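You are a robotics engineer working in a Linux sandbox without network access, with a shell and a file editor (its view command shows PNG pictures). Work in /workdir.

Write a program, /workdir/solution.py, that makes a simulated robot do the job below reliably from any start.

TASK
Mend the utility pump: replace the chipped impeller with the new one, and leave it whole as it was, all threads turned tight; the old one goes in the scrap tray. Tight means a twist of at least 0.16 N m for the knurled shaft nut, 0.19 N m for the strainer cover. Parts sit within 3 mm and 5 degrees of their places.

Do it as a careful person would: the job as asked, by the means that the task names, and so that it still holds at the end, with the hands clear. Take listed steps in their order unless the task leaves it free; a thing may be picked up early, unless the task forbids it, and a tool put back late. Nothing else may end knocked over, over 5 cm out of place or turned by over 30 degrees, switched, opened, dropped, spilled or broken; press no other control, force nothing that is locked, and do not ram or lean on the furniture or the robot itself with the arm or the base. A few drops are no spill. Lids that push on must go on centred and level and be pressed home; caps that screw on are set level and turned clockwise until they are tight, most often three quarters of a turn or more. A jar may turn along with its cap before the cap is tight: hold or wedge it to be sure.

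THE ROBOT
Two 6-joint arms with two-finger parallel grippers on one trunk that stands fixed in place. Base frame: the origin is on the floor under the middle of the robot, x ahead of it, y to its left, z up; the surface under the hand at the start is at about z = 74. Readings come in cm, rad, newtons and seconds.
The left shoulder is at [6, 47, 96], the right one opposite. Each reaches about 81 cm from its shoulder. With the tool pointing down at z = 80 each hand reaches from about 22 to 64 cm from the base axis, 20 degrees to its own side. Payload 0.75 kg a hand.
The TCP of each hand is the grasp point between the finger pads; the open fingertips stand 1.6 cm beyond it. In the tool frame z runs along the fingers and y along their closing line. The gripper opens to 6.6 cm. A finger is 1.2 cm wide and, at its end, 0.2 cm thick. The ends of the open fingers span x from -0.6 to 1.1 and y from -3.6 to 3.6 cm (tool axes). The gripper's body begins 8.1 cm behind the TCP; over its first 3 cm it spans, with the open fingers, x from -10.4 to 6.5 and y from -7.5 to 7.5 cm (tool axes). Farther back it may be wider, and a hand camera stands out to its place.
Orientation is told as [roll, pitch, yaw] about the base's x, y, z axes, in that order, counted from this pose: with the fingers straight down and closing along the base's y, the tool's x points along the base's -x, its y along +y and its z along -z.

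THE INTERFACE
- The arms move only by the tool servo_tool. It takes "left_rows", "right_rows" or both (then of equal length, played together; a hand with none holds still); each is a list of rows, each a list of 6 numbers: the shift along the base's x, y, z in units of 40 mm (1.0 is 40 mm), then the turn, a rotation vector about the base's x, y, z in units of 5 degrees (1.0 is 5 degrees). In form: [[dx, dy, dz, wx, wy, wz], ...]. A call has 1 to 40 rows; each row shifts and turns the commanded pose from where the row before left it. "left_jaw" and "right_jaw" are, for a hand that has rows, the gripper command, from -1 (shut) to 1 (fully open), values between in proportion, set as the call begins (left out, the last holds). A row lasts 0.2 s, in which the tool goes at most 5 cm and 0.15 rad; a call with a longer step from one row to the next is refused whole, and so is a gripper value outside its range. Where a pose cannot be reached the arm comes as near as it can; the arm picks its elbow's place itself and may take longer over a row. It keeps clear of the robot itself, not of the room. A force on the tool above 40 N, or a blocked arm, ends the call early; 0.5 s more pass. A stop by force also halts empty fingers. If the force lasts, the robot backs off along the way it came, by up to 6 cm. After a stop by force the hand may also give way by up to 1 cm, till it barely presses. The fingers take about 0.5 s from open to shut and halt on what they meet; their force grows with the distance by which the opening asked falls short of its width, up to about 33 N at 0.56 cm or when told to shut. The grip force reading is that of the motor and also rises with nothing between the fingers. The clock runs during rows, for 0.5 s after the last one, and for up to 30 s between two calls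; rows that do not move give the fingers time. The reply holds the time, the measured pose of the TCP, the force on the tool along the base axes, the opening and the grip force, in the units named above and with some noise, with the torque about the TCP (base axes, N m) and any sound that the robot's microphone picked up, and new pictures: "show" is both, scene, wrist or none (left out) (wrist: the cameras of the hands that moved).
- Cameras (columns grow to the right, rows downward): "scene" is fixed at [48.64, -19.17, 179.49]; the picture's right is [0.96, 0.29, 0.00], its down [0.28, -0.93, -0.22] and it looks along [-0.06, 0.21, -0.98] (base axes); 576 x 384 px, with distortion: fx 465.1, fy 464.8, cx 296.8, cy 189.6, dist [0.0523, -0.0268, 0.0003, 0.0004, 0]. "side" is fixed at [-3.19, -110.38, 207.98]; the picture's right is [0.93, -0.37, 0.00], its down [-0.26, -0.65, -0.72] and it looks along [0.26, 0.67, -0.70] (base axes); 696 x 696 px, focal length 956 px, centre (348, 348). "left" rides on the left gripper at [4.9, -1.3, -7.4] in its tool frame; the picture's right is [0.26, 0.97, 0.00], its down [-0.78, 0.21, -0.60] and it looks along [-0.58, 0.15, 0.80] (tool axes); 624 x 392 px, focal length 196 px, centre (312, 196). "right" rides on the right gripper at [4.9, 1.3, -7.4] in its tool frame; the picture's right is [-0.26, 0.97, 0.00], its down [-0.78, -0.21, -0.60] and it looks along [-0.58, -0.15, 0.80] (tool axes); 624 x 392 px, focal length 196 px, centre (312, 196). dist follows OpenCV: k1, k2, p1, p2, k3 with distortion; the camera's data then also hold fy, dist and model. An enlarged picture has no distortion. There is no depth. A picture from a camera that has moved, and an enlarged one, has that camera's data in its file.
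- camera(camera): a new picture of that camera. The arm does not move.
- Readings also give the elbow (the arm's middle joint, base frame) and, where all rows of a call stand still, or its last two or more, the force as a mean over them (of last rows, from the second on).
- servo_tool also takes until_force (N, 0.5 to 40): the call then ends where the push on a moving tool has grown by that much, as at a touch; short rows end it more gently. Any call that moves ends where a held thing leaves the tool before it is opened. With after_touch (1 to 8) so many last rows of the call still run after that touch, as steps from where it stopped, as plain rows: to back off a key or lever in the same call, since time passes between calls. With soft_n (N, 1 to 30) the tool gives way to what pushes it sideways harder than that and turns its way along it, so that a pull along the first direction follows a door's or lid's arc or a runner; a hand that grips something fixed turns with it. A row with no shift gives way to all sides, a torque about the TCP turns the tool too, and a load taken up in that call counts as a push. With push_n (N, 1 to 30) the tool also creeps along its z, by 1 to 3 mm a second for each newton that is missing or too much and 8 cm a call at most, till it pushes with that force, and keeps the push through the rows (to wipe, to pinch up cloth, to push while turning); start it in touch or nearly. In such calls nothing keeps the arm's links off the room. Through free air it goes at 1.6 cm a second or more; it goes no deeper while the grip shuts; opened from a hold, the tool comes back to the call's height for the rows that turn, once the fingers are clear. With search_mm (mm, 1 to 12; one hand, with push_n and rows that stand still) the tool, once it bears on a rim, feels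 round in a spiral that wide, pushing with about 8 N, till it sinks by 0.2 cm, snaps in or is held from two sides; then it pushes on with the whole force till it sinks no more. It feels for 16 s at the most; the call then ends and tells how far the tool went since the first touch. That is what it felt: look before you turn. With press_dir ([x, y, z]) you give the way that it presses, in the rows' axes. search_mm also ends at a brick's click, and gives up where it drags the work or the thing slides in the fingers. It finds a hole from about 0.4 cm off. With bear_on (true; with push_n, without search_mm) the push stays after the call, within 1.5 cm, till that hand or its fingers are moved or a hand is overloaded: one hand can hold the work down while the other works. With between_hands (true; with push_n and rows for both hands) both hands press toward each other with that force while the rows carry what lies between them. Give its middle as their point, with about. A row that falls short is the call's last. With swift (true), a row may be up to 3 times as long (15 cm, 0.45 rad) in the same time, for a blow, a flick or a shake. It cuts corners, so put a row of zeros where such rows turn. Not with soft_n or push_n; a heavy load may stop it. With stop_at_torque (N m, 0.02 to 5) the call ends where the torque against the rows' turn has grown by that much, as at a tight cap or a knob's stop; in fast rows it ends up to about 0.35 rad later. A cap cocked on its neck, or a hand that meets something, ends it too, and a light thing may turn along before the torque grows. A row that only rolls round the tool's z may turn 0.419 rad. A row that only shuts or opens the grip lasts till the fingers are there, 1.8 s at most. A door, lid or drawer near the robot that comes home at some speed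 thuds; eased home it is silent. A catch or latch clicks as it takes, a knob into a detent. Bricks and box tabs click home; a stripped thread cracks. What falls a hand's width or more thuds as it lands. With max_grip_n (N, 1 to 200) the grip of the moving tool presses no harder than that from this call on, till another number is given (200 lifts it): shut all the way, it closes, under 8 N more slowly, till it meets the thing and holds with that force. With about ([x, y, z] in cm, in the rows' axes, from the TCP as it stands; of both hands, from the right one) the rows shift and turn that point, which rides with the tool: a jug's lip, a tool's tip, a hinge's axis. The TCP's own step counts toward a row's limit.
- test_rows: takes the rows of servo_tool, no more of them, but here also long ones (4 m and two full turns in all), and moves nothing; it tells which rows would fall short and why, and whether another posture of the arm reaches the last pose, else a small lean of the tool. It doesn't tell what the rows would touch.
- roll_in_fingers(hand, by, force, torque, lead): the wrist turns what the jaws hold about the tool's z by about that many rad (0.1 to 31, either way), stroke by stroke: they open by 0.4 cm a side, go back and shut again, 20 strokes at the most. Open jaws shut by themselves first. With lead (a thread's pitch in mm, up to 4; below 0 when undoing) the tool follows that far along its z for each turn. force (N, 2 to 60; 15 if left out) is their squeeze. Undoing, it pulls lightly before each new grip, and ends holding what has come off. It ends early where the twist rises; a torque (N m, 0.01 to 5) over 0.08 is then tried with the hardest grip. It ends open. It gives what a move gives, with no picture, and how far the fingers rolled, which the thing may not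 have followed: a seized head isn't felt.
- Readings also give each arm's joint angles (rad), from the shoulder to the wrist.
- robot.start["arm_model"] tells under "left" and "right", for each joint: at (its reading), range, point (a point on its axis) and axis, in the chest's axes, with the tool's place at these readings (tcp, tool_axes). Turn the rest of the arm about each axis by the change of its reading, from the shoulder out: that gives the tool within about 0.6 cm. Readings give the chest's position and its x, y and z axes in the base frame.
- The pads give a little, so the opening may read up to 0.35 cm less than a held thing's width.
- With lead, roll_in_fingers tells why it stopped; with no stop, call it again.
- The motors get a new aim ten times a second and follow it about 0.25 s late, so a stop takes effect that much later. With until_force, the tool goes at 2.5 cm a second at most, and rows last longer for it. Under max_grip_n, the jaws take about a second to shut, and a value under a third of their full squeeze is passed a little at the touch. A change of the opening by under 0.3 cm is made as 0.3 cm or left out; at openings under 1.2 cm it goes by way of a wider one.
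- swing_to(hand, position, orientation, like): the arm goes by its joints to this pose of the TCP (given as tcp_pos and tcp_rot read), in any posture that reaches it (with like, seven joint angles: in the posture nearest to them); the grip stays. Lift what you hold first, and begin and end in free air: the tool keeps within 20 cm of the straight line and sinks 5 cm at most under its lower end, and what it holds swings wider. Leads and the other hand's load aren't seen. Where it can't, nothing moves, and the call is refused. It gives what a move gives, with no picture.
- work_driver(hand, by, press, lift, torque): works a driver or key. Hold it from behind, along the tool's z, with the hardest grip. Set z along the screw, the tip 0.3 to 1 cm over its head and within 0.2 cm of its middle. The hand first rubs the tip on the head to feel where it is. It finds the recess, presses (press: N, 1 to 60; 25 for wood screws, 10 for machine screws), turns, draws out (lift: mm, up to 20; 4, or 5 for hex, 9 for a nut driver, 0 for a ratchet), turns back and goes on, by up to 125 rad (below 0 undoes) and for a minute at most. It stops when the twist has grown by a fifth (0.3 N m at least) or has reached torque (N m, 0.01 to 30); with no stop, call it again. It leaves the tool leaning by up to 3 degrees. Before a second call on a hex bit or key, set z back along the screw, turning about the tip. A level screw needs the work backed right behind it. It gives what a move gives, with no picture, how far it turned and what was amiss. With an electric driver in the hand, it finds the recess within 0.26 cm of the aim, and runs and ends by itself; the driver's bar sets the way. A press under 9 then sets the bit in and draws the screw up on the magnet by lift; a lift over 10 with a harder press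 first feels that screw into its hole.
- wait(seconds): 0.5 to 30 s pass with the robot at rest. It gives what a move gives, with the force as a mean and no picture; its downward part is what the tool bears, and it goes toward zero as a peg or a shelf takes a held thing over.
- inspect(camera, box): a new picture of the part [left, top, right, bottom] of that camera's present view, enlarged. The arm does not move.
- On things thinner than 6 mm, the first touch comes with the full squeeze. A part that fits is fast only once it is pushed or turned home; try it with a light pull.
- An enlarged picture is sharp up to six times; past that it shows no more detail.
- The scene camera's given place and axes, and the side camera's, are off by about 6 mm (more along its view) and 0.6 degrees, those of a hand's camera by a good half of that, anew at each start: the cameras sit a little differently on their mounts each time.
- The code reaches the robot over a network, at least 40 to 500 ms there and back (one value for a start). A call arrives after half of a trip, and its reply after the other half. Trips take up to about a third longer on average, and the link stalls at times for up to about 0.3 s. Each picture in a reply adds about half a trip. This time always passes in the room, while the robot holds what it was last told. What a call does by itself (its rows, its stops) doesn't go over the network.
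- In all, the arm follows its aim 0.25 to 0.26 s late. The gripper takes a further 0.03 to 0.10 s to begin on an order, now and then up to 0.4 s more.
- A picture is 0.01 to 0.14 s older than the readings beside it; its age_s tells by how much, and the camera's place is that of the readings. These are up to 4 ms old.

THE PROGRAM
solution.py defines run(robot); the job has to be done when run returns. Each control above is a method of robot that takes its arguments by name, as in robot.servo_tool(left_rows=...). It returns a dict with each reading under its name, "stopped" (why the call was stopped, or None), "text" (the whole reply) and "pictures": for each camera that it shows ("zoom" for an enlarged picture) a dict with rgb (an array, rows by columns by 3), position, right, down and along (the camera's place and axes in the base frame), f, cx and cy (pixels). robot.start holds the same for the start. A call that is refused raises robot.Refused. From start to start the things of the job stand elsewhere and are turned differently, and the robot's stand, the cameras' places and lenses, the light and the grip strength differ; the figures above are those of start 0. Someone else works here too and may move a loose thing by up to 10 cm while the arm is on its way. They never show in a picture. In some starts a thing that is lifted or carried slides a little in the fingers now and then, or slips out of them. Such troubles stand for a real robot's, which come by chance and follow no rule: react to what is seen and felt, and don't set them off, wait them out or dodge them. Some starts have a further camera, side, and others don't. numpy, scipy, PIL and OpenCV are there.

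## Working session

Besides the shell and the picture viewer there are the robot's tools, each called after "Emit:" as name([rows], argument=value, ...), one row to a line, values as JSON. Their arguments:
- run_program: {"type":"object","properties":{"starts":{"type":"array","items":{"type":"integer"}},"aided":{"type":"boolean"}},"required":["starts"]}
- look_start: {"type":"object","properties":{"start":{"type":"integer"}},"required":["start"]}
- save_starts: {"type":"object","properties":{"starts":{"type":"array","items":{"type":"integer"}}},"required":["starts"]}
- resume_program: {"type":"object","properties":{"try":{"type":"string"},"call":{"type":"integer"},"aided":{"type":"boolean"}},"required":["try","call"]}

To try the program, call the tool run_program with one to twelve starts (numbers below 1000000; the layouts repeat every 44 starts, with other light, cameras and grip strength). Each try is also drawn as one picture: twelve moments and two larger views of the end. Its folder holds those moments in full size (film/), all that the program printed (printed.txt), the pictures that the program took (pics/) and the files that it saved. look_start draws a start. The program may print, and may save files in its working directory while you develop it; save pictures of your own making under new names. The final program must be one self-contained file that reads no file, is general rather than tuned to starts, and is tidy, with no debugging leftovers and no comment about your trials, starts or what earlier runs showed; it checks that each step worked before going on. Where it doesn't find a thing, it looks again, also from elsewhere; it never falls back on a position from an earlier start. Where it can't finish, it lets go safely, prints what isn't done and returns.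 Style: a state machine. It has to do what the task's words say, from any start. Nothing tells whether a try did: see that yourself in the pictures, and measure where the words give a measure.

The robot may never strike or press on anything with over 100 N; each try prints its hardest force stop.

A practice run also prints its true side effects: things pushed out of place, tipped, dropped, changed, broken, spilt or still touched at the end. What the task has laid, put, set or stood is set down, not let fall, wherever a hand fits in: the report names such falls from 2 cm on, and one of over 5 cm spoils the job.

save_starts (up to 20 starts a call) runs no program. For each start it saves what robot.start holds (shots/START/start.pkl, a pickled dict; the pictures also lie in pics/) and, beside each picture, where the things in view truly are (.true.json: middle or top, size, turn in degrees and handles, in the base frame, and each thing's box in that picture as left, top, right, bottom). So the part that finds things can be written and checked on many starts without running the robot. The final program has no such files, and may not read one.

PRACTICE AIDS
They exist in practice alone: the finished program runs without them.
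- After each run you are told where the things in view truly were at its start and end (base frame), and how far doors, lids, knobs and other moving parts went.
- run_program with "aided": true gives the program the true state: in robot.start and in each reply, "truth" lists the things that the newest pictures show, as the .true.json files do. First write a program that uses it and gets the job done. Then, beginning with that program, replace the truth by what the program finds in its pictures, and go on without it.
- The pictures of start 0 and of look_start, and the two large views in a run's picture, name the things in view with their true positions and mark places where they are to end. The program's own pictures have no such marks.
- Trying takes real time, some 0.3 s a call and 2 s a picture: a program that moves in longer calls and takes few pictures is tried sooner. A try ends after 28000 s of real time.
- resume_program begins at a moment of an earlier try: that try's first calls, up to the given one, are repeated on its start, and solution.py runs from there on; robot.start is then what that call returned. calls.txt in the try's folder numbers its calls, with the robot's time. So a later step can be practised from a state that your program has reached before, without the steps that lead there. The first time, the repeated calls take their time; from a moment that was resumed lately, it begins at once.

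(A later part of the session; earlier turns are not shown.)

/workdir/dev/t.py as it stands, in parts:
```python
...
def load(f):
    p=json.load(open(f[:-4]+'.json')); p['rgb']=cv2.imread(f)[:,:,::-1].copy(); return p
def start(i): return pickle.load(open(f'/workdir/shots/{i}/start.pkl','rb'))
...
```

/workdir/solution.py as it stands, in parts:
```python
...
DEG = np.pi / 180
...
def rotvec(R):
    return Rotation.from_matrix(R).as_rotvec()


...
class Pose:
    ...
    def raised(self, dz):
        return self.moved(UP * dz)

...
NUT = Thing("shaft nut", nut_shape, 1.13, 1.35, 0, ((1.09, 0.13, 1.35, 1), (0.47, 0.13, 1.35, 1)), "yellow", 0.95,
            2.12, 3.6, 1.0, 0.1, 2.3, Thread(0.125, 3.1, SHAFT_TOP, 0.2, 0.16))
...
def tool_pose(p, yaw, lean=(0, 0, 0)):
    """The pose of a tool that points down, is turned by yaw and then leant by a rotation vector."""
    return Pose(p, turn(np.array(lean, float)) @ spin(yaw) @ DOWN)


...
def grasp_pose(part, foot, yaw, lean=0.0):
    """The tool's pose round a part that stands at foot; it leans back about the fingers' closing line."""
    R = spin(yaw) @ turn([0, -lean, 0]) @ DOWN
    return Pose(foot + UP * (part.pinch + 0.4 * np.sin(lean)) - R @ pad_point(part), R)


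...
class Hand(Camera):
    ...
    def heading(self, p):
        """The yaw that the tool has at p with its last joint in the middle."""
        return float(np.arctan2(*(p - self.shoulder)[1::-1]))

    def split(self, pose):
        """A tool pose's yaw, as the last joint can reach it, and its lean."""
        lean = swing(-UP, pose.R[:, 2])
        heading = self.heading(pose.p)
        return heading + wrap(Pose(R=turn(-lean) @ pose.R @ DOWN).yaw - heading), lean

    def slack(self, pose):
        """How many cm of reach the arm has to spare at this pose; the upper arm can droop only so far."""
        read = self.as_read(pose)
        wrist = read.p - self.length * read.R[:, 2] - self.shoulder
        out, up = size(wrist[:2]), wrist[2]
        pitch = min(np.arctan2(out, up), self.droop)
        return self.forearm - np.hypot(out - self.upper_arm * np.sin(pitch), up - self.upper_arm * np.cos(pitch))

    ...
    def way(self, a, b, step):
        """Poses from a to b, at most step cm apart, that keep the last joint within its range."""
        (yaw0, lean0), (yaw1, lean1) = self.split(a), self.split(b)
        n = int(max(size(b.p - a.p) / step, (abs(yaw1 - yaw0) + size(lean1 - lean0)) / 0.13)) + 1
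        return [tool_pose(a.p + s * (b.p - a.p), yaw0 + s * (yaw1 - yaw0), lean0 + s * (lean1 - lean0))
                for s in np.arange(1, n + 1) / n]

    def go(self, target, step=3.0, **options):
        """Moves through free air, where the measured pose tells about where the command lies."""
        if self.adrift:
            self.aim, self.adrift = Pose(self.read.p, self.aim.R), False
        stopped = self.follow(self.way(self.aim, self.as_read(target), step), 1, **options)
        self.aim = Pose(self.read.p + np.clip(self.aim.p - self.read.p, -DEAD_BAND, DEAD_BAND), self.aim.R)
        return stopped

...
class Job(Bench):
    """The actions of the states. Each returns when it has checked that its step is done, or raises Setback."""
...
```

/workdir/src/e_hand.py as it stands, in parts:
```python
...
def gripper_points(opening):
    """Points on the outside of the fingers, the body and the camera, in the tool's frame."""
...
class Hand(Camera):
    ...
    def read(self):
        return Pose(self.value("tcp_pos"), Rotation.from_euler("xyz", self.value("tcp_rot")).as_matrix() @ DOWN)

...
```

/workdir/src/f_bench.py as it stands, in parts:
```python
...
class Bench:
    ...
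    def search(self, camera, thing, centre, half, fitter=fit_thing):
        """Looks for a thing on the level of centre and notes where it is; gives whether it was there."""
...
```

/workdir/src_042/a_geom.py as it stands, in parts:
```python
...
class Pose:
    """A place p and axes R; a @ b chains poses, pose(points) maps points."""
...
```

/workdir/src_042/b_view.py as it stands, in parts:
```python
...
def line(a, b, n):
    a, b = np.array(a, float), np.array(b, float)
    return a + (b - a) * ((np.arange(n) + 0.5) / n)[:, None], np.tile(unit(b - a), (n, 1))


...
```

```bash
cd /workdir; cut -c1-220 runs/050_start147/trace.txt | head -70
```

```text
0 t0 STATE survey real 0
1 t3    go [1]  l [ 30.14  46.91 104.41] y0 [-0.7 -0.1] F[ 7. -0.  4.] Mz0.07 w6.61 
2 t7    go [1]  r [ 30.15 -46.96 104.63] y-0 [0.9 0.5] F[5. 0. 4.] Mz-0.09 w6.61 
3 t7     find_board [42.98  9.85 75.4 ] y-1 t0.0 [ 0  0 50 50] sh0.50
4 t7     find_board [41.12  9.89 75.4 ] y-0 t0.0 [42  0 18 50] sh0.79
5 t10    go [1]  l [ 31.08  30.44 101.42] y0 [-0.1  0.2] F[-7.  5. -3.] Mz-0.1 w6.61 
6 t10     find_mount [ 4.83 -1.16 -7.05]
7 t10     fit_board [15 50 32  0] d[-0.34 -1.76  1.63] [-4.4  2.3  2.3] err[1.1 1.1 0.1]
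8 t14    go [1]  l [ 30.08  46.87 104.27] y0 [-0.7  0.3] F[ 4. -1.  1.] Mz0.13 w6.61 
9 t18    go [1]  r [ 30.85 -10.38 101.39] y0 [0.2 0.3] F[ -6. -10.  -4.] Mz0.09 w6.61 
10 t18     find_mount [ 4.5   1.33 -6.94]
11 t18     fit_board [15  0 32 50] d[-0.71  1.62  0.79] [ 2.  -0.3  2.3] err[1.1 1.  0.2]
12 t23    go [1]  r [ 30.03 -46.74 104.47] y0 [1.  0.1] F[7. 1. 3.] Mz-0.12 w6.61 
14 t23     fit_thing strainer cover [45.02 10.06 88.56] y-1 t0.9 [143  34] sh0.99 | 
16 t23     fit_thing new impeller [37.56 -2.31 76.5 ] y-1 t0.4 [13  8  9 14 13 12 48 25 30] sh0.84 | 
20 t23     fit_thing scrap tray [ 59.46 -32.63  74.07] y24 t0.6 [18 18 11 18] sh0.81 | 
20 t23 STATE unscrew cover real 32
21 t34    go [1]  l [45.34 10.6  97.74] y-199 [2.  1.6] F[-15.  13.  -6.] Mz0.15 w5.81 
22 t36    go [1]  l [45.55 10.4  96.66] y-199 [1.7 1.3] F[ 7. -6.  4.] Mz0.15 w5.81 
23 t36     fit_board [37 29 15 49] d[0.26 0.4  0.01] [-0.3  0.3 -1.1] err[0.3 0.2 0.1]
25 t39    level [2]  l [44.92  9.72 95.67] y-200 [0.1 0.4] F[ 16. -14.   3.] Mz0.04 w5.81 
26 t39     fit_thing strainer cover [45.04 10.12 87.63] y0 t0.1 [18  8] sh0.18 | 
26 t39 SETBACK the strainer cover isn't to be seen on the pump
26 t39 STATE unscrew cover real 43
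27 t42    go [1]  l [45.04 10.19 96.69] y-200 [2.2 1.7] F[-15.  13.  -5.] Mz-0.11 w5.81 
28 t42     fit_board [28 28 18 46] d[-0.03 -0.01 -0.02] [-0.1  0.1 -0. ] err[0.3 0.2 0.1]
30 t45    level [2]  l [45.18 10.06 95.7 ] y-200 [0.3 0.1] F[ 15. -15.   3.] Mz0.06 w5.81 
31 t45     fit_thing strainer cover [45.14 10.16 87.77] y1 t0.7 [16 11] sh0.19 | 
31 t45 SETBACK the strainer cover isn't to be seen on the pump
31 t45 STATE unscrew cover real 50
32 t48    go [1]  l [45.06 10.35 96.68] y-200 [1.9 1.5] F[-14.  13.  -5.] Mz-0.12 w5.81 
33 t48     fit_board [28 28 17 46] d[-0.01  0.02  0.02] [ 0. -0.  0.] err[0.3 0.2 0.1]
35 t51    level [2]  l [45.25 10.05 95.77] y-200 [0.2 0.1] F[ 12. -12.   2.] Mz-0.02 w5.81 
36 t51     fit_thing strainer cover [44.7   9.99 86.89] y1 t0.2 [16 12] sh0.19 | 
36 t51 SETBACK the strainer cover isn't to be seen on the pump
36 t51 STATE unscrew cover real 59
37 t54    go [1]  l [45.31 10.26 97.55] y-200 [2.2 1.5] F[-15.  14.  -4.] Mz-0.07 w5.81 
38 t61    go [1]  l [ 30.2   46.87 104.38] y-0 [-0.9 -0. ] F[8. 1. 4.] Mz-0.12 w5.81 
39 t61     find_board [42.98  9.85 75.4 ] y-1 t0.0 [ 0  0 50 50] sh0.50
40 t61     find_board [41.12  9.88 75.4 ] y-0 t0.0 [42  0 21 50] sh0.81
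41 t64    go [1]  l [ 30.76  30.09 101.55] y0 [-0.1  0.3] F[-7.  5. -3.] Mz-0.1 w5.81 
42 t64     fit_board [15 50 40 15] d[ 0.45 -0.22  0.11] [ 0.6 -0.7  1.1] err[0.2 0.8 0.1]
43 t67    go [1]  l [ 30.03  46.77 104.38] y0 [-1.   0.5] F[ 6. -0.  0.] Mz0.1 w5.81 
44 t71    go [1]  r [ 30.85 -10.5  101.34] y0 [0.2 0.3] F[ -6. -10.  -4.] Mz0.12 w6.61 
45 t71     fit_board [17  5 38 50] d[0.06 0.06 0.12] [ 0.2 -0.2  0. ] err[0.3 1.  0.1]
46 t75    go [1]  r [ 30.17 -46.94 104.53] y-0 [0.8 0.5] F[6. 2. 2.] Mz-0.11 w6.61 
47 t82    go [1]  l [45.47 10.46 97.83] y-199 [1.8 1.4] F[-16.  14.  -6.] Mz0.1 w5.81 
48 t83    go [1]  l [45.57 10.32 96.38] y-199 [2.  1.6] F[ 11. -10.   4.] Mz0.11 w5.81 
49 t83     fit_board [43 29 15 49] d[ 0.02  0.47 -0.17] [-0.3  0.7 -1.2] err[0.3 0.2 0. ]
51 t86    level [2]  l [45.06  9.49 95.99] y-201 [0.2 0.3] F[ 16. -14.   3.] Mz0.13 w5.81 
52 t86     fit_thing strainer cover [45.28  9.63 87.99] y1 t0.6 [20  9] sh0.20 | 
52 t86 SETBACK the strainer cover isn't to be seen on the pump
52 t86 STATE unscrew cover real 92
53 t90    go [1]  l [45.11 10.09 96.84] y-200 [1.8 1.6] F[-15.  13.  -6.] Mz-0.09 w5.81 
54 t90     fit_board [29 28 18 46] d[0.01 0.09 0.  ] [-0.2 -0.  -0. ] err[0.3 0.2 0.1]
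56 t93    level [2]  l [45.36  9.86 95.76] y-200 [0.4 0.3] F[ 16. -14.   2.] Mz0.07 w5.81 
57 t93     fit_thing strainer cover [45.54  9.5  87.73] y-6 t0.6 [20 10] sh0.20 | 
57 t93 SETBACK the strainer cover isn't to be seen on the pump
57 t93 STATE unscrew cover real 99
58 t96    go [1]  l [45.16 10.2  96.78] y-200 [1.9 1.4] F[-15.  13.  -5.] Mz-0.07 w5.81 
59 t96     fit_board [30 28 16 46] d[0.04 0.01 0.02] [-0.1 -0.1  0. ] err[0.3 0.2 0.1]
61 t99    level [2]  l [45.26  9.94 95.66] y-200 [0.  0.1] F[ 16. -15.   3.] Mz0.03 w5.81 
62 t99     fit_thing strainer cover [45.14 10.14 87.87] y0 t0.4 [21 11] sh0.23 | 
62 t99 SETBACK the strainer cover isn't to be seen on the pump
62 t99 STATE unscrew cover real 107
63 t102    go [1]  l [45.41 10.03 97.5 ] y-200 [1.9 1.6] F[-15.  14.  -5.] Mz-0.12 w5.81 
64 t109    go [1]  l [ 30.23  46.56 104.41] y-0 [-0.9  0.1] F[8. 0. 3.] Mz-0.1 w5.81 
65 t109     find_board [42.98  9.85 75.4 ] y-1 t0.0 [ 0  0 50 50] sh0.50
66 t109     find_board [41.12  9.89 75.4 ] y-0 t0.0 [42  0 20 50] sh0.81
67 t112    go [1]  l [ 30.78  29.85 101.51] y0 [-0.1  0.4] F[-8.  4. -4.] Mz-0.09 w5.81 
```

```bash
cd /workdir && grep -n -E "STATE|SETBACK" runs/050_start135/trace.txt | cut -c1-150 | head -60; cat dev/show.py
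```

```text
1:0 t0 STATE survey real 0
16:19 t21 STATE unscrew cover real 25
38:45 t77 STATE park cover real 94
49:63 t105 STATE unscrew nut real 131
113:136 t258 STATE park nut real 352
118:138 t262 SETBACK the shaft nut has left the fingers
119:138 t262 STATE park nut real 357
137:159 t282 SETBACK the shaft nut isn't where it was
138:159 t282 STATE park nut real 381
151:173 t299 SETBACK the shaft nut isn't where it was
152:173 t299 STATE park nut real 397
184:217 t366 STATE pull old real 462
203:235 t397 STATE pass old on real 504
213:255 t426 STATE fetch old real 543
231:276 t458 STATE scrap old real 572
244:299 t491 STATE check tray real 606
250:304 t498 STATE fetch new real 612
267:327 t528 STATE slip new on real 637
288:352 t563 STATE press new home real 685
302:362 t582 STATE fetch nut real 723
321:389 t614 STATE start nut real 747
348:429 t670 SETBACK the shaft nut meets no thread: it is the wrong way up
349:429 t670 STATE fetch nut real 822
354:434 t675 SETBACK the shaft nut has to be taken anew
355:434 t675 STATE re-lay nut real 827
369:484 t729 SETBACK the fingers didn't get the shaft nut
370:484 t729 STATE re-lay nut real 864
384:535 t784 SETBACK the fingers didn't get the shaft nut
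385:535 t784 STATE re-lay nut real 901
399:585 t836 SETBACK the fingers didn't get the shaft nut
400:585 t836 STATE re-lay nut real 936
423:644 t909 SETBACK the fingers didn't get the shaft nut
424:644 t909 STATE re-lay nut real 986
438:694 t964 SETBACK the fingers didn't get the shaft nut
439:694 t964 STATE re-lay nut real 1022
453:744 t1017 SETBACK the fingers didn't get the shaft nut
454:744 t1017 STATE re-lay nut real 1057
476:802 t1089 SETBACK the fingers didn't get the shaft nut
477:802 t1089 STATE re-lay nut real 1108
491:852 t1142 SETBACK the fingers didn't get the shaft nut
# show.py run n1 n2 ... : the pictures of these calls with their fits
exec(open('/workdir/dev/t.py').read())
d=sorted(glob.glob(f'/workdir/runs/{sys.argv[1]}*'))[0].split('/')[-1]
def calls(run):
    dd=f'/workdir/runs/{run}/'; L=pickle.load(open(dd+'log.pkl','rb'))
    fs=[f for f in sorted(glob.glob(dd+'pics/*.png'),key=lambda f:int(f.split('/')[-1].split('_')[0])) if '/000_' not in f]; E=[e for e in L if e['pics']]
    return {e['n']:(e,f) for e,f in zip(E,fs[len(fs)-len(E):])}
C=calls(d); SH={t.name:t.shape for t in (COVER,NUT,OLD,NEW,TRAY)}; SH['pump']=pump_shape
if __name__=='__main__':
    ims=[];lab=[]
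    for n in sys.argv[2:]:
        e,f=C[int(n.rstrip('z'))]; v=View(load(f),Pose(*e['vpose']) if 'vpose' in e else None)
        k=1.0
        if n.endswith('z'): k=2.5
        im=draw(v,[(SH[x[0]],Pose(x[1],x[2])) for x in e.get('fits',[])],k,0.8)
        if k>1:
            x=e['fits'][0]; c=(v.pixels(x[1]+UP*0.7)*k).astype(int); c=np.clip(c,[312,196],[im.shape[1]-312,im.shape[0]-196]); im=im[c[1]-196:c[1]+196,c[0]-312:c[0]+312]
        ims.append(im); lab.append(n+' '+' '.join('%s %.2f'%(x[0][:9],x[3]) for x in e.get('fits',[])))
    mont(ims,min(3,len(ims)),W=624,labels=lab)
```

```bash
cd /workdir && python3 dev/show.py 050_start147 3 4 26 && sed -n 355,372p runs/050_start135/trace.txt | cut -c1-220; sed -n 113,184p runs/050_start135/trace.txt | cut -c1-220
```

```text
434 t675 STATE re-lay nut real 827
435 t677    go [1]  l [19.84 23.33 89.59] y-22 [-15.1 -34.4] F[-0. -8. -3.] Mz0.07 w6.59 
436 t677     fit_board [21 15  6 34] d[ 0.03 -0.01 -0.03] [-0.1  0.1 -0.3] err[0.3 0.3 0.4]
438 t677     fit_thing shaft nut [26.16 21.02 75.58] y-2 t0.5 [42 23 19 19] sh0.89 | 
439 t680    go [1]  l [25.68 21.08 85.82] y-23 [-14.7 -34.1] F[-4.  6.  3.] Mz0.04 w3.58 
440 t681    go [1]  l [25.87 20.78 82.88] y-22 [-15.3 -34.6] F[ 3. -1.  4.] Mz-0.06 w3.58 
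441 t682    level [1]  l [25.91 20.91 82.78] y-22 [-14.5 -35.2] F[ 2. -0.  3.] Mz0.07 w3.58 
442 t682     fit_thing shaft nut [25.9 21.1 76.9] y-143 t179.1 [42 24 23 19] sh0.93 | 
442 t682    level [0]  l [25.91 20.91 82.78] y-22 [-14.5 -35.2] F[ 2. -0.  3.] Mz0.07 w3.58 
462 t705    settle [20] False l [25.34 21.36 81.35] y-23 [-14.3 -35. ] F[1. 0. 3.] Mz-0.03 w3.58 
463 t705     fit_thing shaft nut [25.52 21.27 77.14] y-109 t178.3 [42 24 19 18] sh0.89 | 
463 t705    level [0]  l [25.34 21.36 81.35] y-23 [-14.3 -35. ] F[1. 0. 3.] Mz-0.03 w3.58 
483 t727    settle [20] False l [25.28 21.37 81.31] y-23 [-14.2 -34.9] F[-0.  0.  2.] Mz-0.04 w3.58 
484 t729    let_go [1]  l [24.97 21.76 85.52] y-23 [-13.5 -34.1] F[-0.  2. -6.] Mz-0.01 w3.58 
484 t729 SETBACK the fingers didn't get the shaft nut
484 t729 STATE re-lay nut real 864
485 t732    go [1]  l [21.27 26.57 89.55] y-53 [-30.8 -21.3] F[ 3. -6. -2.] Mz0.12 w6.59 
486 t732     fit_board [26 20 17 29] d[0.78 0.87 0.34] [ 1.5 -1.3  1.7] err[0.2 0.5 0.2]
136 t258 STATE park nut real 352
136 t258    free_spot [0] ([41.05 25.52 75.4 ], -3.75)  
137 t261   STOP stopped in row 9 (left hand): the held thing left the tool; the commanded pose is now the measured one
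137 t261   SOUND heard: thud
137 t261    go [1] stopped in row 9 (left hand): the held thing left the tool; the commanded pose is now the measured one l [38.11 14.59 95.74] y51 [-0.2 -0.9] F[ 0. -1. -1.] Mz-0.05 w0.0 | 
138 t262 SETBACK the shaft nut has left the fingers
138 t262 STATE park nut real 357
139 t266    go [1]  l [ 39.25  12.86 102.81] y-45 [-0.   1.8] F[-12.  11.  -6.] Mz0.12 w6.59 
140 t266     fit_board [45 13 24 13] d[0.17 0.02 0.03] [-0.2 -0.4  0.2] err[0.3 0.7 0.1]
142 t266     fit_thing shaft nut [37.03  9.59 88.46] y0 t0.7 [44  9  1  7] sh0.53 | 
143 t266     fit_thing shaft nut [37.59 11.09 86.93] y0 t0.8 [12  8 10  4] sh0.29 | 
144 t266     fit_thing shaft nut [36.11 11.26 88.95] y-0 t0.6 [13  6  8  9] sh0.31 | 
145 t266     fit_thing shaft nut [32.19  5.07 89.6 ] y1 t0.2 [10  5 11 11] sh0.32 | 
146 t266     fit_thing shaft nut [35.65 10.99 90.37] y0 t0.4 [20  9  3  5] sh0.32 | 
147 t266     fit_thing shaft nut [39.1  10.29 86.96] y0 t0.4 [10  8  6  8] sh0.28 | 
149 t266     fit_thing shaft nut [37.27 28.1  75.67] y0 t1.2 [48 16  5 18] sh0.75 | 
150 t273    go [1]  l [37.32 27.73 95.5 ] y-31 [-0.2  2.1] F[ 9. -7.  0.] Mz0.02 w3.58 
151 t275    go [1]  l [37.24 27.82 83.04] y-31 [-0.8  1.1] F[ 1. -2.  4.] Mz0.05 w3.58 
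152 t276    level [1]  l [37.37 28.12 82.82] y-31 [-0.   0.3] F[ 2. -0.  2.] Mz0.0 w3.58 
153 t276     fit_thing shaft nut [37.67 28.29 75.27] y-2 t0.5 [37 24 10  2] sh0.63 | 
153 t276    level [0]  l [37.37 28.12 82.82] y-31 [-0.   0.3] F[ 2. -0.  2.] Mz0.0 w3.58 
157 t282    settle [4] True l [37.71 28.19 79.09] y-31 [-0.2  0.1] F[ 1. -1.  3.] Mz0.13 w3.58 
158 t282     fit_thing shaft nut [37.72 28.26 75.21] y-1 t0.7 [30 15 15  1] sh0.53 | 
159 t282     fit_tilted shaft nut [37.71 28.24 75.24] y-1 t1.4 [31 16 16  1] sh0.55 | 
159 t282 SETBACK the shaft nut isn't where it was
159 t282 STATE park nut real 381
160 t287    go [1]  l [37.03 28.18 85.87] y-31 [0.1 2.7] F[-1. -1. -6.] Mz0.01 w6.59 
161 t288    go [1]  l [39.21 27.05 89.47] y-31 [-0.3  2.2] F[-8.  4. -1.] Mz-0.09 w6.59 
162 t288     fit_board [23 23  0  0] d[0.04 0.2  0.14] [ 0.   0.  -0.4] err[0.7 0.9 0.4]
164 t288     fit_thing shaft nut [37.41 28.23 75.34] y-0 t0.8 [36 16 13 11] sh0.66 | 
165 t291    go [1]  l [37.8  27.76 86.37] y-31 [-0.7  1.3] F[ 3. -3.  2.] Mz0.09 w3.58 
166 t292    go [1]  l [37.92 27.85 82.37] y-31 [-0.9  1. ] F[ 2. -2.  4.] Mz0.08 w3.58 
167 t294    level [1]  l [38.08 28.1  82.31] y-31 [-0.1  0.6] F[ 2. -0.  2.] Mz-0.05 w3.58 
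168 t294     fit_thing shaft nut [37.48 28.16 75.3 ] y3 t0.3 [38 15 21  1] sh0.65 | 
168 t294    level [0]  l [38.08 28.1  82.31] y-31 [-0.1  0.6] F[ 2. -0.  2.] Mz-0.05 w3.58 
171 t299    settle [3] True l [37.46 28.06 79.23] y-31 [-0.2  0.4] F[3. 0. 4.] Mz-0.04 w3.58 
172 t299     fit_thing shaft nut [37.5  28.12 75.1 ] y5 t0.8 [30 13 19  2] sh0.55 | 
173 t299     fit_tilted shaft nut [37.49 28.14 75.14] y0 t1.8 [31 11 21  3] sh0.57 | 
173 t299 SETBACK the shaft nut isn't where it was
173 t299 STATE park nut real 397
174 t304    go [1]  l [37.12 28.22 85.88] y-31 [-0.2  3.1] F[-2. -2. -6.] Mz0.05 w3.58 
175 t306    go [1]  l [ 29.85  46.7  103.71] y-0 [-1.5  1.9] F[-1. -2. -6.] Mz0.13 w3.58 
176 t306     find_board [35.13  9.49 75.4 ] y0 t0.0 [50  0 50 50] sh0.75
177 t309    go [1]  l [ 24.92  29.67 101.41] y-0 [-0.6  1.1] F[-4.  6. -5.] Mz-0.06 w3.58 
178 t309     fit_board [17 38 41 20] d[ 0.07  0.18 -0.07] [ 0.4 -0.   0.3] err[0.2 0.6 0.1]
179 t312    go [1]  l [ 29.83  46.78 104.1 ] y0 [-1.4  1. ] F[-7. -1. -5.] Mz0.11 w3.58 
180 t315    go [1]  r [ 24.95 -11.16 101.59] y-0 [-0.3 -0.1] F[ -5. -11.  -4.] Mz0.11 w6.59 
181 t315     fit_board [16  9 36 50] d[ 0.09 -0.    0.08] [-0.2  0.1 -0.2] err[0.2 1.  0.1]
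182 t320    go [1]  r [ 29.77 -46.56 104.34] y0 [1.1 0.4] F[-2.  1. -2.] Mz-0.15 w6.59 
183 t322    go [1]  l [38.75 27.35 89.71] y-30 [-0.4  1.9] F[-9.  6.  0.] Mz0.09 w6.59 
184 t322     fit_board [23 23  2  0] d[ 0.11 -0.01 -0.18] [-0.   0.  -0.1] err[0.6 0.9 0.4]
186 t322     fit_thing shaft nut [37.32 28.23 75.46] y0 t0.5 [39 15  7 10] sh0.61 | 
187 t325    go [1]  l [37.53 27.95 82.8 ] y-31 [-0.8  0.9] F[ 1. -1.  3.] Mz0.05 w3.58 
188 t326    level [1]  l [37.61 28.16 82.7 ] y-31 [-0.1  0.3] F[ 3. -1.  3.] Mz-0.06 w3.58 
189 t326     fit_thing shaft nut [37.35 28.19 75.35] y3 t0.7 [35 16 19  2] sh0.62 | 
189 t326    level [0]  l [37.61 28.16 82.7 ] y-31 [-0.1  0.3] F[ 3. -1.  3.] Mz-0.06 w3.58 
192 t332    settle [3] True l [37.4  28.11 79.28] y-31 [-0.2  0.2] F[2. 0. 4.] Mz0.0 w3.58 
193 t332     fit_thing shaft nut [37.43 28.13 75.16] y3 t0.6 [30 10 22  2] sh0.55 | 
194 t332     fit_tilted shaft nut [37.44 28.1  75.22] y0 t2.0 [32 12 22  5] sh0.61 | 
194 t332    level [0]  l [37.4  28.11 79.28] y-31 [-0.2  0.2] F[2. 0. 4.] Mz0.0 w3.58 
199 t341    settle [5] True l [37.47 28.05 77.16] y-31 [0.2 0.9] F[-8.  5.  3.] Mz-0.01 w3.58 
200 t343    grab [1] True l [37.49 28.03 77.12] y-31 [0.3 1.1] F[-8.  4.  4.] Mz-0.04 w2.18 | 
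201 t344    free_spot [0] ([41.03 25.53 75.4 ], -0.53)  
202 t346    go [1]  l [36.61 28.2  86.05] y-31 [1.1 4.9] F[-0. -0. -6.] Mz0.06 w2.18 | 
203 t348    go [1]  l [41.06 25.83 89.36] y-61 [0.8 3. ] F[-9.  5. -2.] Mz0.13 w2.18 | 
204 t348     fit_board [16 16 24  0] d[-0.   -0.05  0.01] [-0.2  0.2  0. ] err[0.2 0.8 0.2]
205 t350    go [1]  l [41.44 25.33 81.29] y-61 [0.3 2.4] F[ 2. -2.  3.] Mz0.04 w2.18 | 
206 t350     fit_thing shaft nut [41.35 25.46 79.39] y-30 t2.0 [39 16 24 20] sh0.92 | 
207 t351    level [1]  l [41.37 25.58 80.69] y-62 [0.5 1.3] F[ 6. -3. -0.] Mz-0.03 w2.18 | 
216 t363    lower [9] -0.15 l [40.86 25.38 77.15] y-62 [0.6 1.2] F[-13.   6.  11.] Mz0.12 w2.18 | 
217 t366    let_go [1]  l [40.72 25.48 80.23] y-62 [1.3 2.6] F[-1.  0. -6.] Mz0.08 w3.58 
217 t366 STATE pull old real 462
```

View /workdir/m.png

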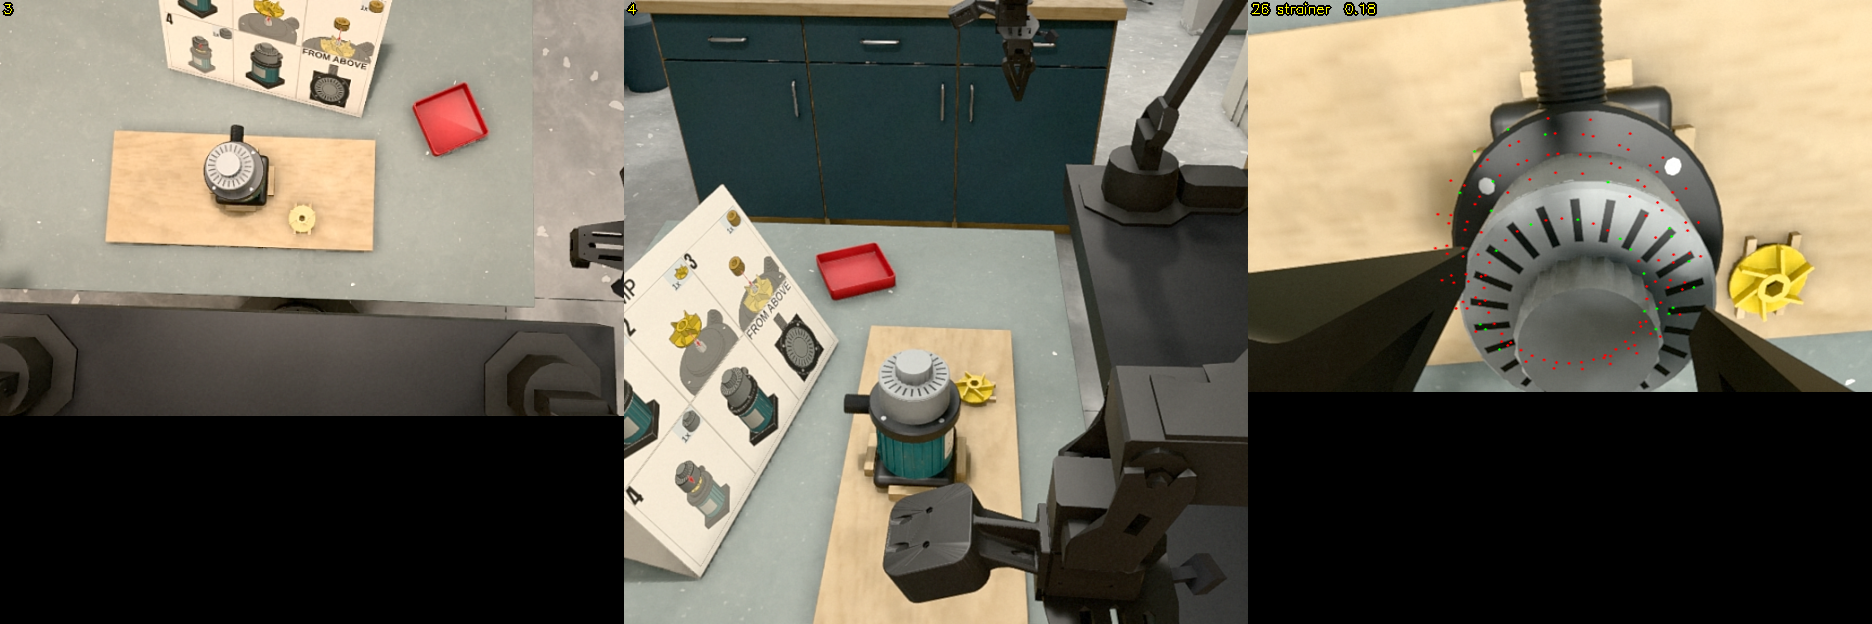

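```bash
cd /workdir && python3 dev/show.py 050_start135 153z 158z 172z 442 463 && python3 - <<'EOF'
import pickle,numpy as np
L=pickle.load(open('/workdir/runs/050_start135/log.pkl','rb'))
for e in L:
    if e['n'] in (443,444,445,446,447,460,495,500,505):
        print(e['n'],e['r']['text'][:420].replace('\n',' | ')); print('   ',e['r']['left_joint angles'],e['r']['left_elbow'],e['r']['left_tcp_pos'])
s=pickle.load(open('/workdir/runs/050_start135/start.pkl','rb')); print(s['arm_model']['left']['range'])
EOF
```

```text
443 t: 684.4 | left_tcp_pos: [27.25, 21.61, 81.21] | left_tcp_rot: [-0.023, -0.674, -0.422] | left_ft_force: [3.2, -1.1, 5.0] | left_moment: [0.07, 0.19, -0.07] | left_gripper_width: 3.58 | left_grip_force: 0.0 | left_joint angles: [1.101, 0.169, 0.0, 2.583, -1.983, 0.421, 2.576] | left_elbow: [10.9, 37.32, 124.6] | right_tcp_pos: [31.36, -46.3, 104.91] | right_tcp_rot: [0.04, 0.061, -0.119] | right_ft_force: [-0.1, -0.6, -0.6] | right_moment: 
    [1.101, 0.169, 0.0, 2.583, -1.983, 0.421, 2.576] [10.9, 37.32, 124.6] [27.25, 21.61, 81.21]
444 t: 686.0 | left_tcp_pos: [27.23, 21.63, 81.19] | left_tcp_rot: [-0.021, -0.672, -0.422] | left_ft_force: [2.2, -0.4, 4.5] | left_moment: [0.02, 0.12, -0.04] | left_gripper_width: 3.58 | left_grip_force: 0.1 | left_joint angles: [1.101, 0.169, 0.0, 2.585, -1.983, 0.421, 2.576] | left_elbow: [10.9, 37.32, 124.6] | left hand out of reach, approached as far as the arm can: row 4 (row 4: the arm would meet the robot's body; short by 0.4 cm
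    [1.101, 0.169, 0.0, 2.585, -1.983, 0.421, 2.576] [10.9, 37.32, 124.6] [27.23, 21.63, 81.19]
445 t: 687.0 | left_tcp_pos: [27.21, 21.65, 81.18] | left_tcp_rot: [-0.021, -0.672, -0.424] | left_ft_force: [2.1, -1.8, 4.0] | left_moment: [0.06, 0.13, -0.07] | left_gripper_width: 3.58 | left_grip_force: 0.1 | left_joint angles: [1.103, 0.169, 0.0, 2.585, -1.983, 0.421, 2.576] | left_elbow: [10.9, 37.32, 124.6] | left hand out of reach, approached as far as the arm can: row 1 (row 1: the arm would meet the robot's body; short by 0.3 cm
    [1.103, 0.169, 0.0, 2.585, -1.983, 0.421, 2.576] [10.9, 37.32, 124.6] [27.21, 21.65, 81.18]
446 t: 688.1 | left_tcp_pos: [27.2, 21.66, 81.17] | left_tcp_rot: [-0.021, -0.672, -0.424] | left_ft_force: [1.2, -0.5, 4.1] | left_moment: [0.09, 0.12, -0.06] | left_gripper_width: 3.58 | left_grip_force: 0.1 | left_joint angles: [1.103, 0.169, 0.0, 2.585, -1.983, 0.421, 2.576] | left_elbow: [10.9, 37.32, 124.6] | left hand out of reach, approached as far as the arm can: row 2 (row 2: the arm would meet the robot's body; short by 0.3 cm 
    [1.103, 0.169, 0.0, 2.585, -1.983, 0.421, 2.576] [10.9, 37.32, 124.6] [27.2, 21.66, 81.17]
447 t: 689.0 | left_tcp_pos: [27.19, 21.68, 81.14] | left_tcp_rot: [-0.019, -0.672, -0.424] | left_ft_force: [1.3, -0.3, 4.7] | left_moment: [0.05, 0.09, -0.04] | left_gripper_width: 3.58 | left_grip_force: 0.0 | left_joint angles: [1.103, 0.169, 0.0, 2.585, -1.983, 0.421, 2.576] | left_elbow: [10.9, 37.32, 124.6] | left hand out of reach, approached as far as the arm can: row 1 (row 1: the arm would meet the robot's body; short by 0.3 cm
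    [1.103, 0.169, 0.0, 2.585, -1.983, 0.421, 2.576] [10.9, 37.32, 124.6] [27.19, 21.68, 81.14]
460 t: 702.8 | left_tcp_pos: [27.08, 21.79, 81.05] | left_tcp_rot: [-0.016, -0.668, -0.427] | left_ft_force: [1.1, 0.8, 3.3] | left_moment: [0.0, 0.06, -0.08] | left_gripper_width: 3.58 | left_grip_force: 0.0 | left_joint angles: [1.105, 0.171, 0.0, 2.588, -1.984, 0.422, 2.576] | left_elbow: [10.89, 37.2, 124.59] | left hand out of reach, approached as far as the arm can: row 1 (row 1: the arm would meet the robot's body; short by 0.4 cm 
    [1.105, 0.171, 0.0, 2.588, -1.984, 0.422, 2.576] [10.89, 37.2, 124.59] [27.08, 21.79, 81.05]
495 t: 742.8 | left_tcp_pos: [27.74, 21.62, 81.23] | left_tcp_rot: [0.016, -0.684, -0.393] | left_ft_force: [1.8, -1.1, 4.8] | left_moment: [0.0, 0.13, -0.06] | left_gripper_width: 3.58 | left_grip_force: 0.2 | left_joint angles: [1.124, 0.188, 0.0, 2.555, -1.847, 0.466, 2.489] | left_elbow: [10.91, 36.71, 124.38] | left hand out of reach, approached as far as the arm can: row 1 (row 1: the arm would meet the robot's body; short by 0.3 cm
    [1.124, 0.188, 0.0, 2.555, -1.847, 0.466, 2.489] [10.91, 36.71, 124.38] [27.74, 21.62, 81.23]
500 t: 747.9 | left_tcp_pos: [27.68, 21.71, 81.16] | left_tcp_rot: [0.017, -0.682, -0.396] | left_ft_force: [3.1, -0.2, 3.3] | left_moment: [0.04, 0.11, -0.03] | left_gripper_width: 3.58 | left_grip_force: 0.2 | left_joint angles: [1.126, 0.188, 0.0, 2.557, -1.847, 0.468, 2.489] | left_elbow: [10.91, 36.71, 124.38] | left hand out of reach, approached as far as the arm can: row 1 (row 1: the arm would meet the robot's body; short by 0.3 c
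    [1.126, 0.188, 0.0, 2.557, -1.847, 0.468, 2.489] [10.91, 36.71, 124.38] [27.68, 21.71, 81.16]
505 t: 752.7 | left_tcp_pos: [27.64, 21.73, 81.13] | left_tcp_rot: [0.019, -0.68, -0.396] | left_ft_force: [1.5, 0.2, 3.4] | left_moment: [0.03, 0.14, -0.08] | left_gripper_width: 3.58 | left_grip_force: 0.0 | left_joint angles: [1.126, 0.188, 0.0, 2.559, -1.847, 0.468, 2.489] | left_elbow: [10.89, 36.59, 124.31] | left hand out of reach, approached as far as the arm can: row 1 (row 1: the arm would meet the robot's body; short by 0.4 cm 
    [1.126, 0.188, 0.0, 2.559, -1.847, 0.468, 2.489] [10.89, 36.59, 124.31] [27.64, 21.73, 81.13]
[[-3.05433, 3.05433], [-1.81514, 1.22173], [0.0, 0.0], [0.03491, 3.10669], [-3.05433, 3.05433], [-1.8326, 2.19911], [-3.05433, 3.05433]]
```

View /workdir/m.png

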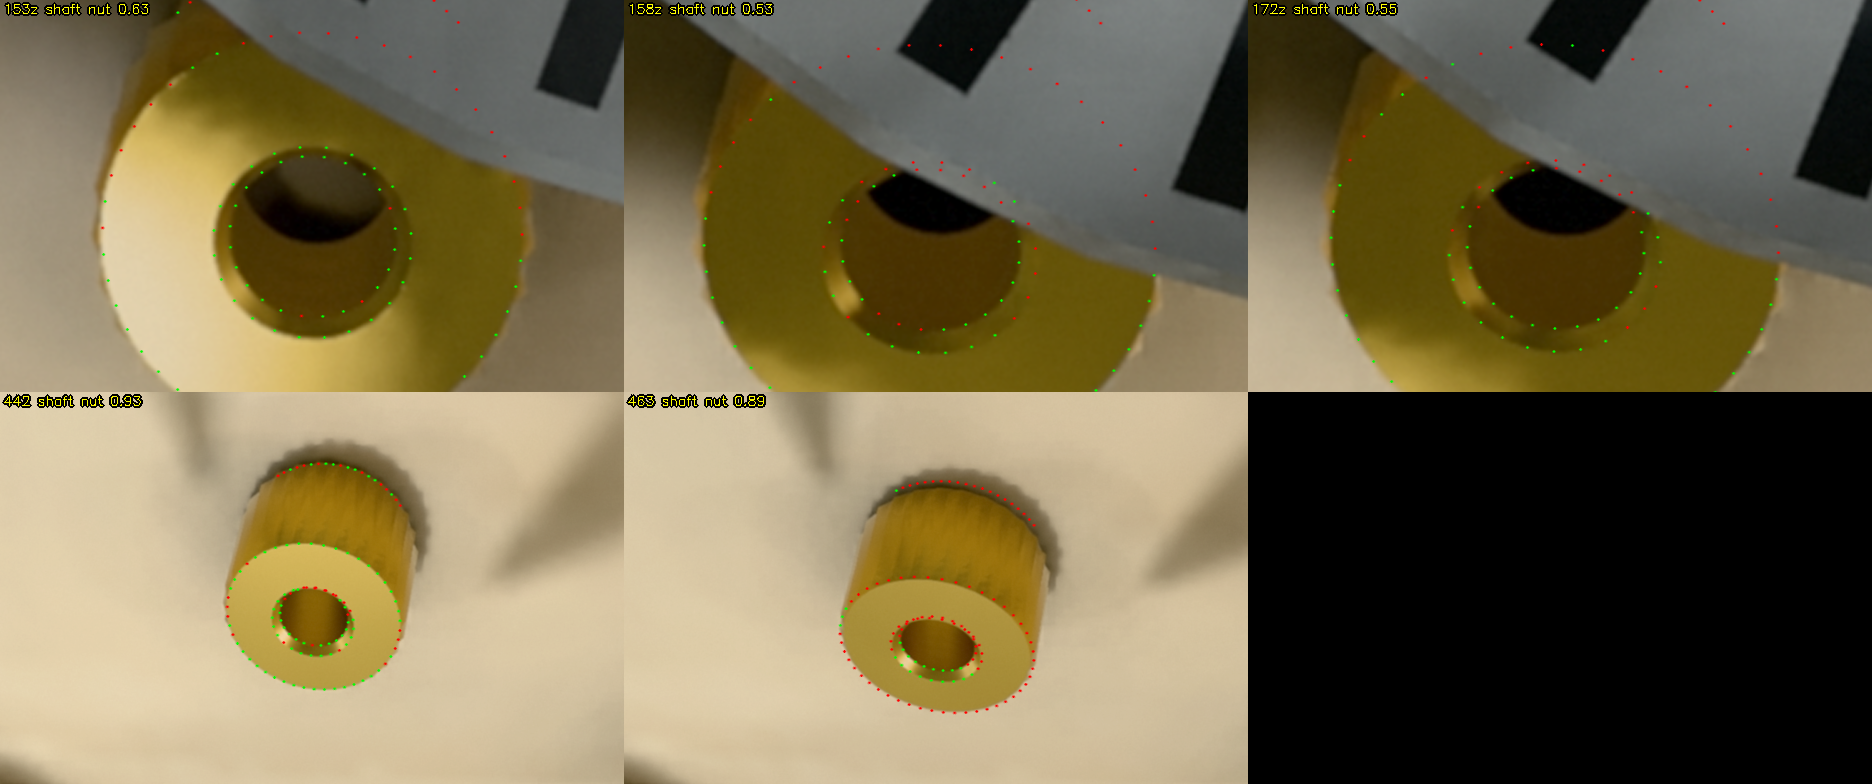

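```bash
cd /workdir && cat src/*.py > solution.py && cat >> solution.py <<'EOF'

import pickle
def run(robot):
    job=Job(robot); out=[]; rng=np.random.default_rng(0)
    for h in job.hands: h.go(h.home)
    for h in job.hands:
        s=np.sign(h.shoulder[1])
        h.go(tool_pose([36,s*20,100],0))
        for k in range(500):
            foot=np.array([rng.uniform(24,36),s*rng.uniform(-12,46),75.4]); lean=rng.choice([0,10,20,30,38,38,30,-20,-38])*DEG
            turned=rng.uniform(-150,150)*DEG
            t=grasp_pose(NUT,foot,h.heading(foot)+turned,lean)
            if h.slack(t)<1: continue
            w=t([0,0,-h.length])
            if w[0]>27: continue
            hi=tool_pose(t.p+[6,0,12],h.split(t)[0],h.split(t)[1])
            path=[h.aim]+h.way(h.aim,hi,4.0)+h.way(hi,t.raised(6),4.0)+h.way(t.raised(6),t,2.0)
            rows=[[*((b.p-a.p)/4),*(rotvec(b.R@a.R.T)/(5*DEG))] for a,b in zip(path,path[1:])]
            if len(rows)>40: continue
            try: r=robot.test_rows(**{h.name+'_rows':rows})
            except Exception as e: print(e); break
            out.append((h.name,t.p,t.R,len(rows),r['text'],foot,lean,turned))
        h.go(h.home)
    pickle.dump(out,open('body.pkl','wb')); print(len(out)); print(out[0][4]); print(out[1][4])
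EOF
```

```text
(no output)
```

Emit:
run_program(starts=[0], aided=true)

```text
start 0: the program ran to its end; ended at 46 s after 373 calls; force stops 0; side effects: none; picture: runs/051_start0/film.png
truly, at the start (base frame, cm): new impeller middle [31.0, -2.5, 76.9], turned -90.0 degrees; strainer cover middle [38.5, 10.0, 90.3], turned -90.0 degrees; scrap tray inside top [63.9, -21.5, 74.4], turned -91.0 degrees; utility pump middle [40.0, 10.0, 83.0], turned -90.0 degrees; pump repair board middle [36.5, 10.0, 75.5], turned -90.0 degrees; leaflet middle [65.4, 8.5, 87.3], turned -80.0 degrees
truly, at the end (base frame, cm): new impeller middle [31.0, -2.5, 76.9], turned -90.0 degrees; strainer cover middle [38.5, 10.0, 90.3], turned -90.0 degrees; scrap tray inside top [63.9, -21.5, 74.4], turned -91.0 degrees; utility pump middle [40.0, 10.0, 83.0], turned -90.0 degrees
367
every row is in reach
left hand would fall short: row 31, 32, 33, 34, 35 (row 31: the arm would meet the robot's body; short by 0.6 cm and 0.0 rad; no clear posture reaches the last pose from here; it does with the tool turned by [-0.122, 0.506, 0.0] rad about the base axes)
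```

```bash
cd /workdir && cat > /tmp/t3.py <<'EOF'
exec(open('/workdir/dev/t.py').read())
import re
O=pickle.load(open('/workdir/runs/051_start0/body.pkl','rb'))
rows=[]
for name,p,R,n,text,foot,lean,turned in O:
    s=1 if name=='left' else -1
    t=Pose(p,R); w=t([0,0,-20]); m=re.search(r'fall short: row ([\d, ]+)',text)
    bad=bool(m) and n in [int(x) for x in m[1].split(',') if x.strip()]
    why=re.search(r'\(row \d+: ([^;]*)',text); 
    rows.append((bad,w[0],s*w[1],w[2],lean/DEG,turned/DEG*s,t(gripper_points(3.6))[:,0].min(),why[1] if why and bad else ''))
from collections import Counter
print(Counter(r[-1] for r in rows))
im=np.full((760,700,3),255,np.uint8)
for r in rows:
    c=(0,160,0) if not r[0] else (0,0,255) if 'body' in r[-1] else (255,0,0)
    cv2.circle(im,(int(r[1]*22+40),int(740-(r[2]+15)*10)),4,c,-1)
for x in range(0,30,5): cv2.line(im,(x*22+40,0),(x*22+40,760),(200,200,200)); cv2.putText(im,str(x),(x*22+40,750),0,0.4,(0,0,0))
for y in range(-10,60,10): cv2.line(im,(0,740-(y+15)*10),(700,740-(y+15)*10),(200,200,200)); cv2.putText(im,str(y),(5,740-(y+15)*10),0,0.4,(0,0,0))
cv2.imwrite('/workdir/m.png',im)
for r in sorted(rows,key=lambda r:-r[1]):
    if r[0] and r[1]>16 or not r[0] and r[1]<17: print(r[0],np.round(r[1:7],1),r[-1][:30])
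EOF
python3 /tmp/t3.py | head -80
```

```text
Counter({'': 274, "the arm would meet the robot's body": 86, 'joint 6 at its end (1 is at the shoulder)': 4, "the arm can't take that pose from this posture": 2, 'joint 4, 6 at its end (1 is at the shoulder)': 1})
True [ 26.1  19.6  92.6 -38.  147.2  17.3] the arm would meet the robot's
True [ 23.2   9.   96.3  20.  141.5  16. ] the arm would meet the robot's
True [23.  29.6 93.3 38.  93.1 16.7] the arm would meet the robot's
True [23.  42.  97.2 10.  76.7 15.8] the arm would meet the robot's
True [ 22.4  24.5  93.3  38.  -19.7  15.6] the arm would meet the robot's
True [ 22.3  16.   96.3  20.  121.9  15.9] the arm would meet the robot's
True [ 21.8  47.8  92.6 -38.  137.4  16.3] the arm would meet the robot's
True [ 21.8  -5.1  97.2  10.  115.   16.4] the arm would meet the robot's
True [ 21.4  47.3  97.2  10.  -22.8  16.9] the arm would meet the robot's
True [ 21.4  14.6  96.3  20.  114.4  15.8] the arm would meet the robot's
True [  21.2   31.6   92.6  -38.  -111.8   17.9] the arm would meet the robot's
True [  21.1   11.2   92.6  -38.  -111.    19.3] the arm would meet the robot's
True [ 21.1   5.8  92.6 -38.  -89.2  18.7] the arm would meet the robot's
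True [ 21.   16.5  94.8  30.  118.2  15.3] the arm would meet the robot's
True [ 21.   14.3  93.3  38.  108.7  16.8] the arm would meet the robot's
True [ 20.8  15.   93.3  38.  114.8  15.8] the arm would meet the robot's
True [  20.7   -6.1   92.6  -38.  -112.7   19.5] the arm would meet the robot's
True [20.5 39.9 94.8 30.   1.3 20.7] the arm can't take that pose f
True [20.  31.3 96.3 20.  83.3 15. ] the arm would meet the robot's
True [ 20.   48.   92.6 -38.  144.5  15.6] the arm would meet the robot's
True [ 19.9   1.6  92.6 -38.  -50.1  14.8] the arm would meet the robot's
True [  19.8   24.3   92.6  -38.  -141.5   18.8] the arm would meet the robot's
True [ 19.8  -1.3  92.6 -38.  -90.1  17.5] the arm would meet the robot's
True [ 19.6  53.8  92.6 -38.  142.2  17. ] the arm would meet the robot's
True [19.6 14.7 96.3 20.  21.1 16. ] the arm would meet the robot's
True [ 19.5  18.3  94.8  30.  100.6  15.7] the arm would meet the robot's
True [ 19.5  12.9  94.8  30.  105.9  15.9] the arm would meet the robot's
True [ 19.5  22.1  92.6 -38.  -91.3  16.6] the arm would meet the robot's
True [19.5 36.2 93.3 38.   8.7 21.5] joint 6 at its end (1 is at th
True [ 19.4  53.9  94.8  30.  -48.1  16. ] the arm would meet the robot's
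True [19.3 38.5 93.3 38.  11.9 22.4] joint 6 at its end (1 is at th
True [19.3  9.2 94.8 30.   7.1 14.6] the arm would meet the robot's
True [  19.2   17.8   92.6  -38.  -141.8   17.7] the arm would meet the robot's
True [18.9  9.8 96.3 20.  40.2 16.7] the arm would meet the robot's
True [18.3 38.4 93.3 38.   0.9 18.8] joint 4, 6 at its end (1 is at
True [ 18.3   7.3  94.8  30.  109.2  15. ] the arm would meet the robot's
True [  18.3   41.2   96.   -20.  -142.4   11.9] the arm would meet the robot's
True [18.1 -2.1 96.3 20.  73.7 16.7] the arm would meet the robot's
True [  17.7   15.3   92.6  -38.  -104.2   15.5] the arm would meet the robot's
True [17.6 44.  94.8 30.   3.7 18.8] the arm can't take that pose f
True [17.5  7.8 94.8 30.  30.6 16.4] the arm would meet the robot's
True [17.5 26.8 96.3 20.  65.  15.5] the arm would meet the robot's
True [ 17.5  46.2  94.8  30.  -10.6  17.7] the arm would meet the robot's
True [17.5 26.3 96.3 20.  35.4 15.6] the arm would meet the robot's
True [17.5 44.6 93.3 38.  -9.5 18.2] joint 6 at its end (1 is at th
True [17.4 27.1 94.8 30.  40.5 18.6] the arm would meet the robot's
True [17.3 40.  93.3 38.   7.2 19.9] joint 6 at its end (1 is at th
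True [ 17.3  14.6  93.3  38.  102.4  14.6] the arm would meet the robot's
True [ 17.3  -9.2  94.8  30.  107.2  15.7] the arm would meet the robot's
True [17.2 41.7 94.8 30.  20.1 18.2] the arm would meet the robot's
True [17.  13.2 94.8 30.  83.9 16.8] the arm would meet the robot's
True [16.9 35.6 94.8 30.   7.6 16.1] the arm would meet the robot's
True [ 16.9  -4.7  94.8  30.  106.1  15.3] the arm would meet the robot's
False [16.9 -8.8 93.3 38.  61.2 20.1] 
False [16.8  6.6 93.3 38.  47.1 19.5] 
True [  16.7   13.1   92.6  -38.  -130.1   15.5] the arm would meet the robot's
False [16.7  5.9 93.3 38.  43.1 19.1] 
True [16.7 18.6 94.8 30.  89.8 14.8] the arm would meet the robot's
True [ 16.6  -4.   94.8  30.  102.1  15.5] the arm would meet the robot's
True [16.6 33.2 94.8 30.  49.9 16.8] the arm would meet the robot's
True [  16.5    1.7   92.6  -38.  -130.1   14.9] the arm would meet the robot's
True [16.5 32.2 94.8 30.  51.6 16.7] the arm would meet the robot's
True [  16.4   37.1   92.6  -38.  -146.1   14.6] the arm would meet the robot's
True [16.4 -6.  94.8 30.  51.4 16.9] the arm would meet the robot's
True [16.4 43.9 94.8 30.  -8.8 15.5] the arm would meet the robot's
True [16.1 25.7 94.8 30.  23.7 15.7] the arm would meet the robot's
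False [16.  35.9 93.3 38.  35.2 18.7] 
```

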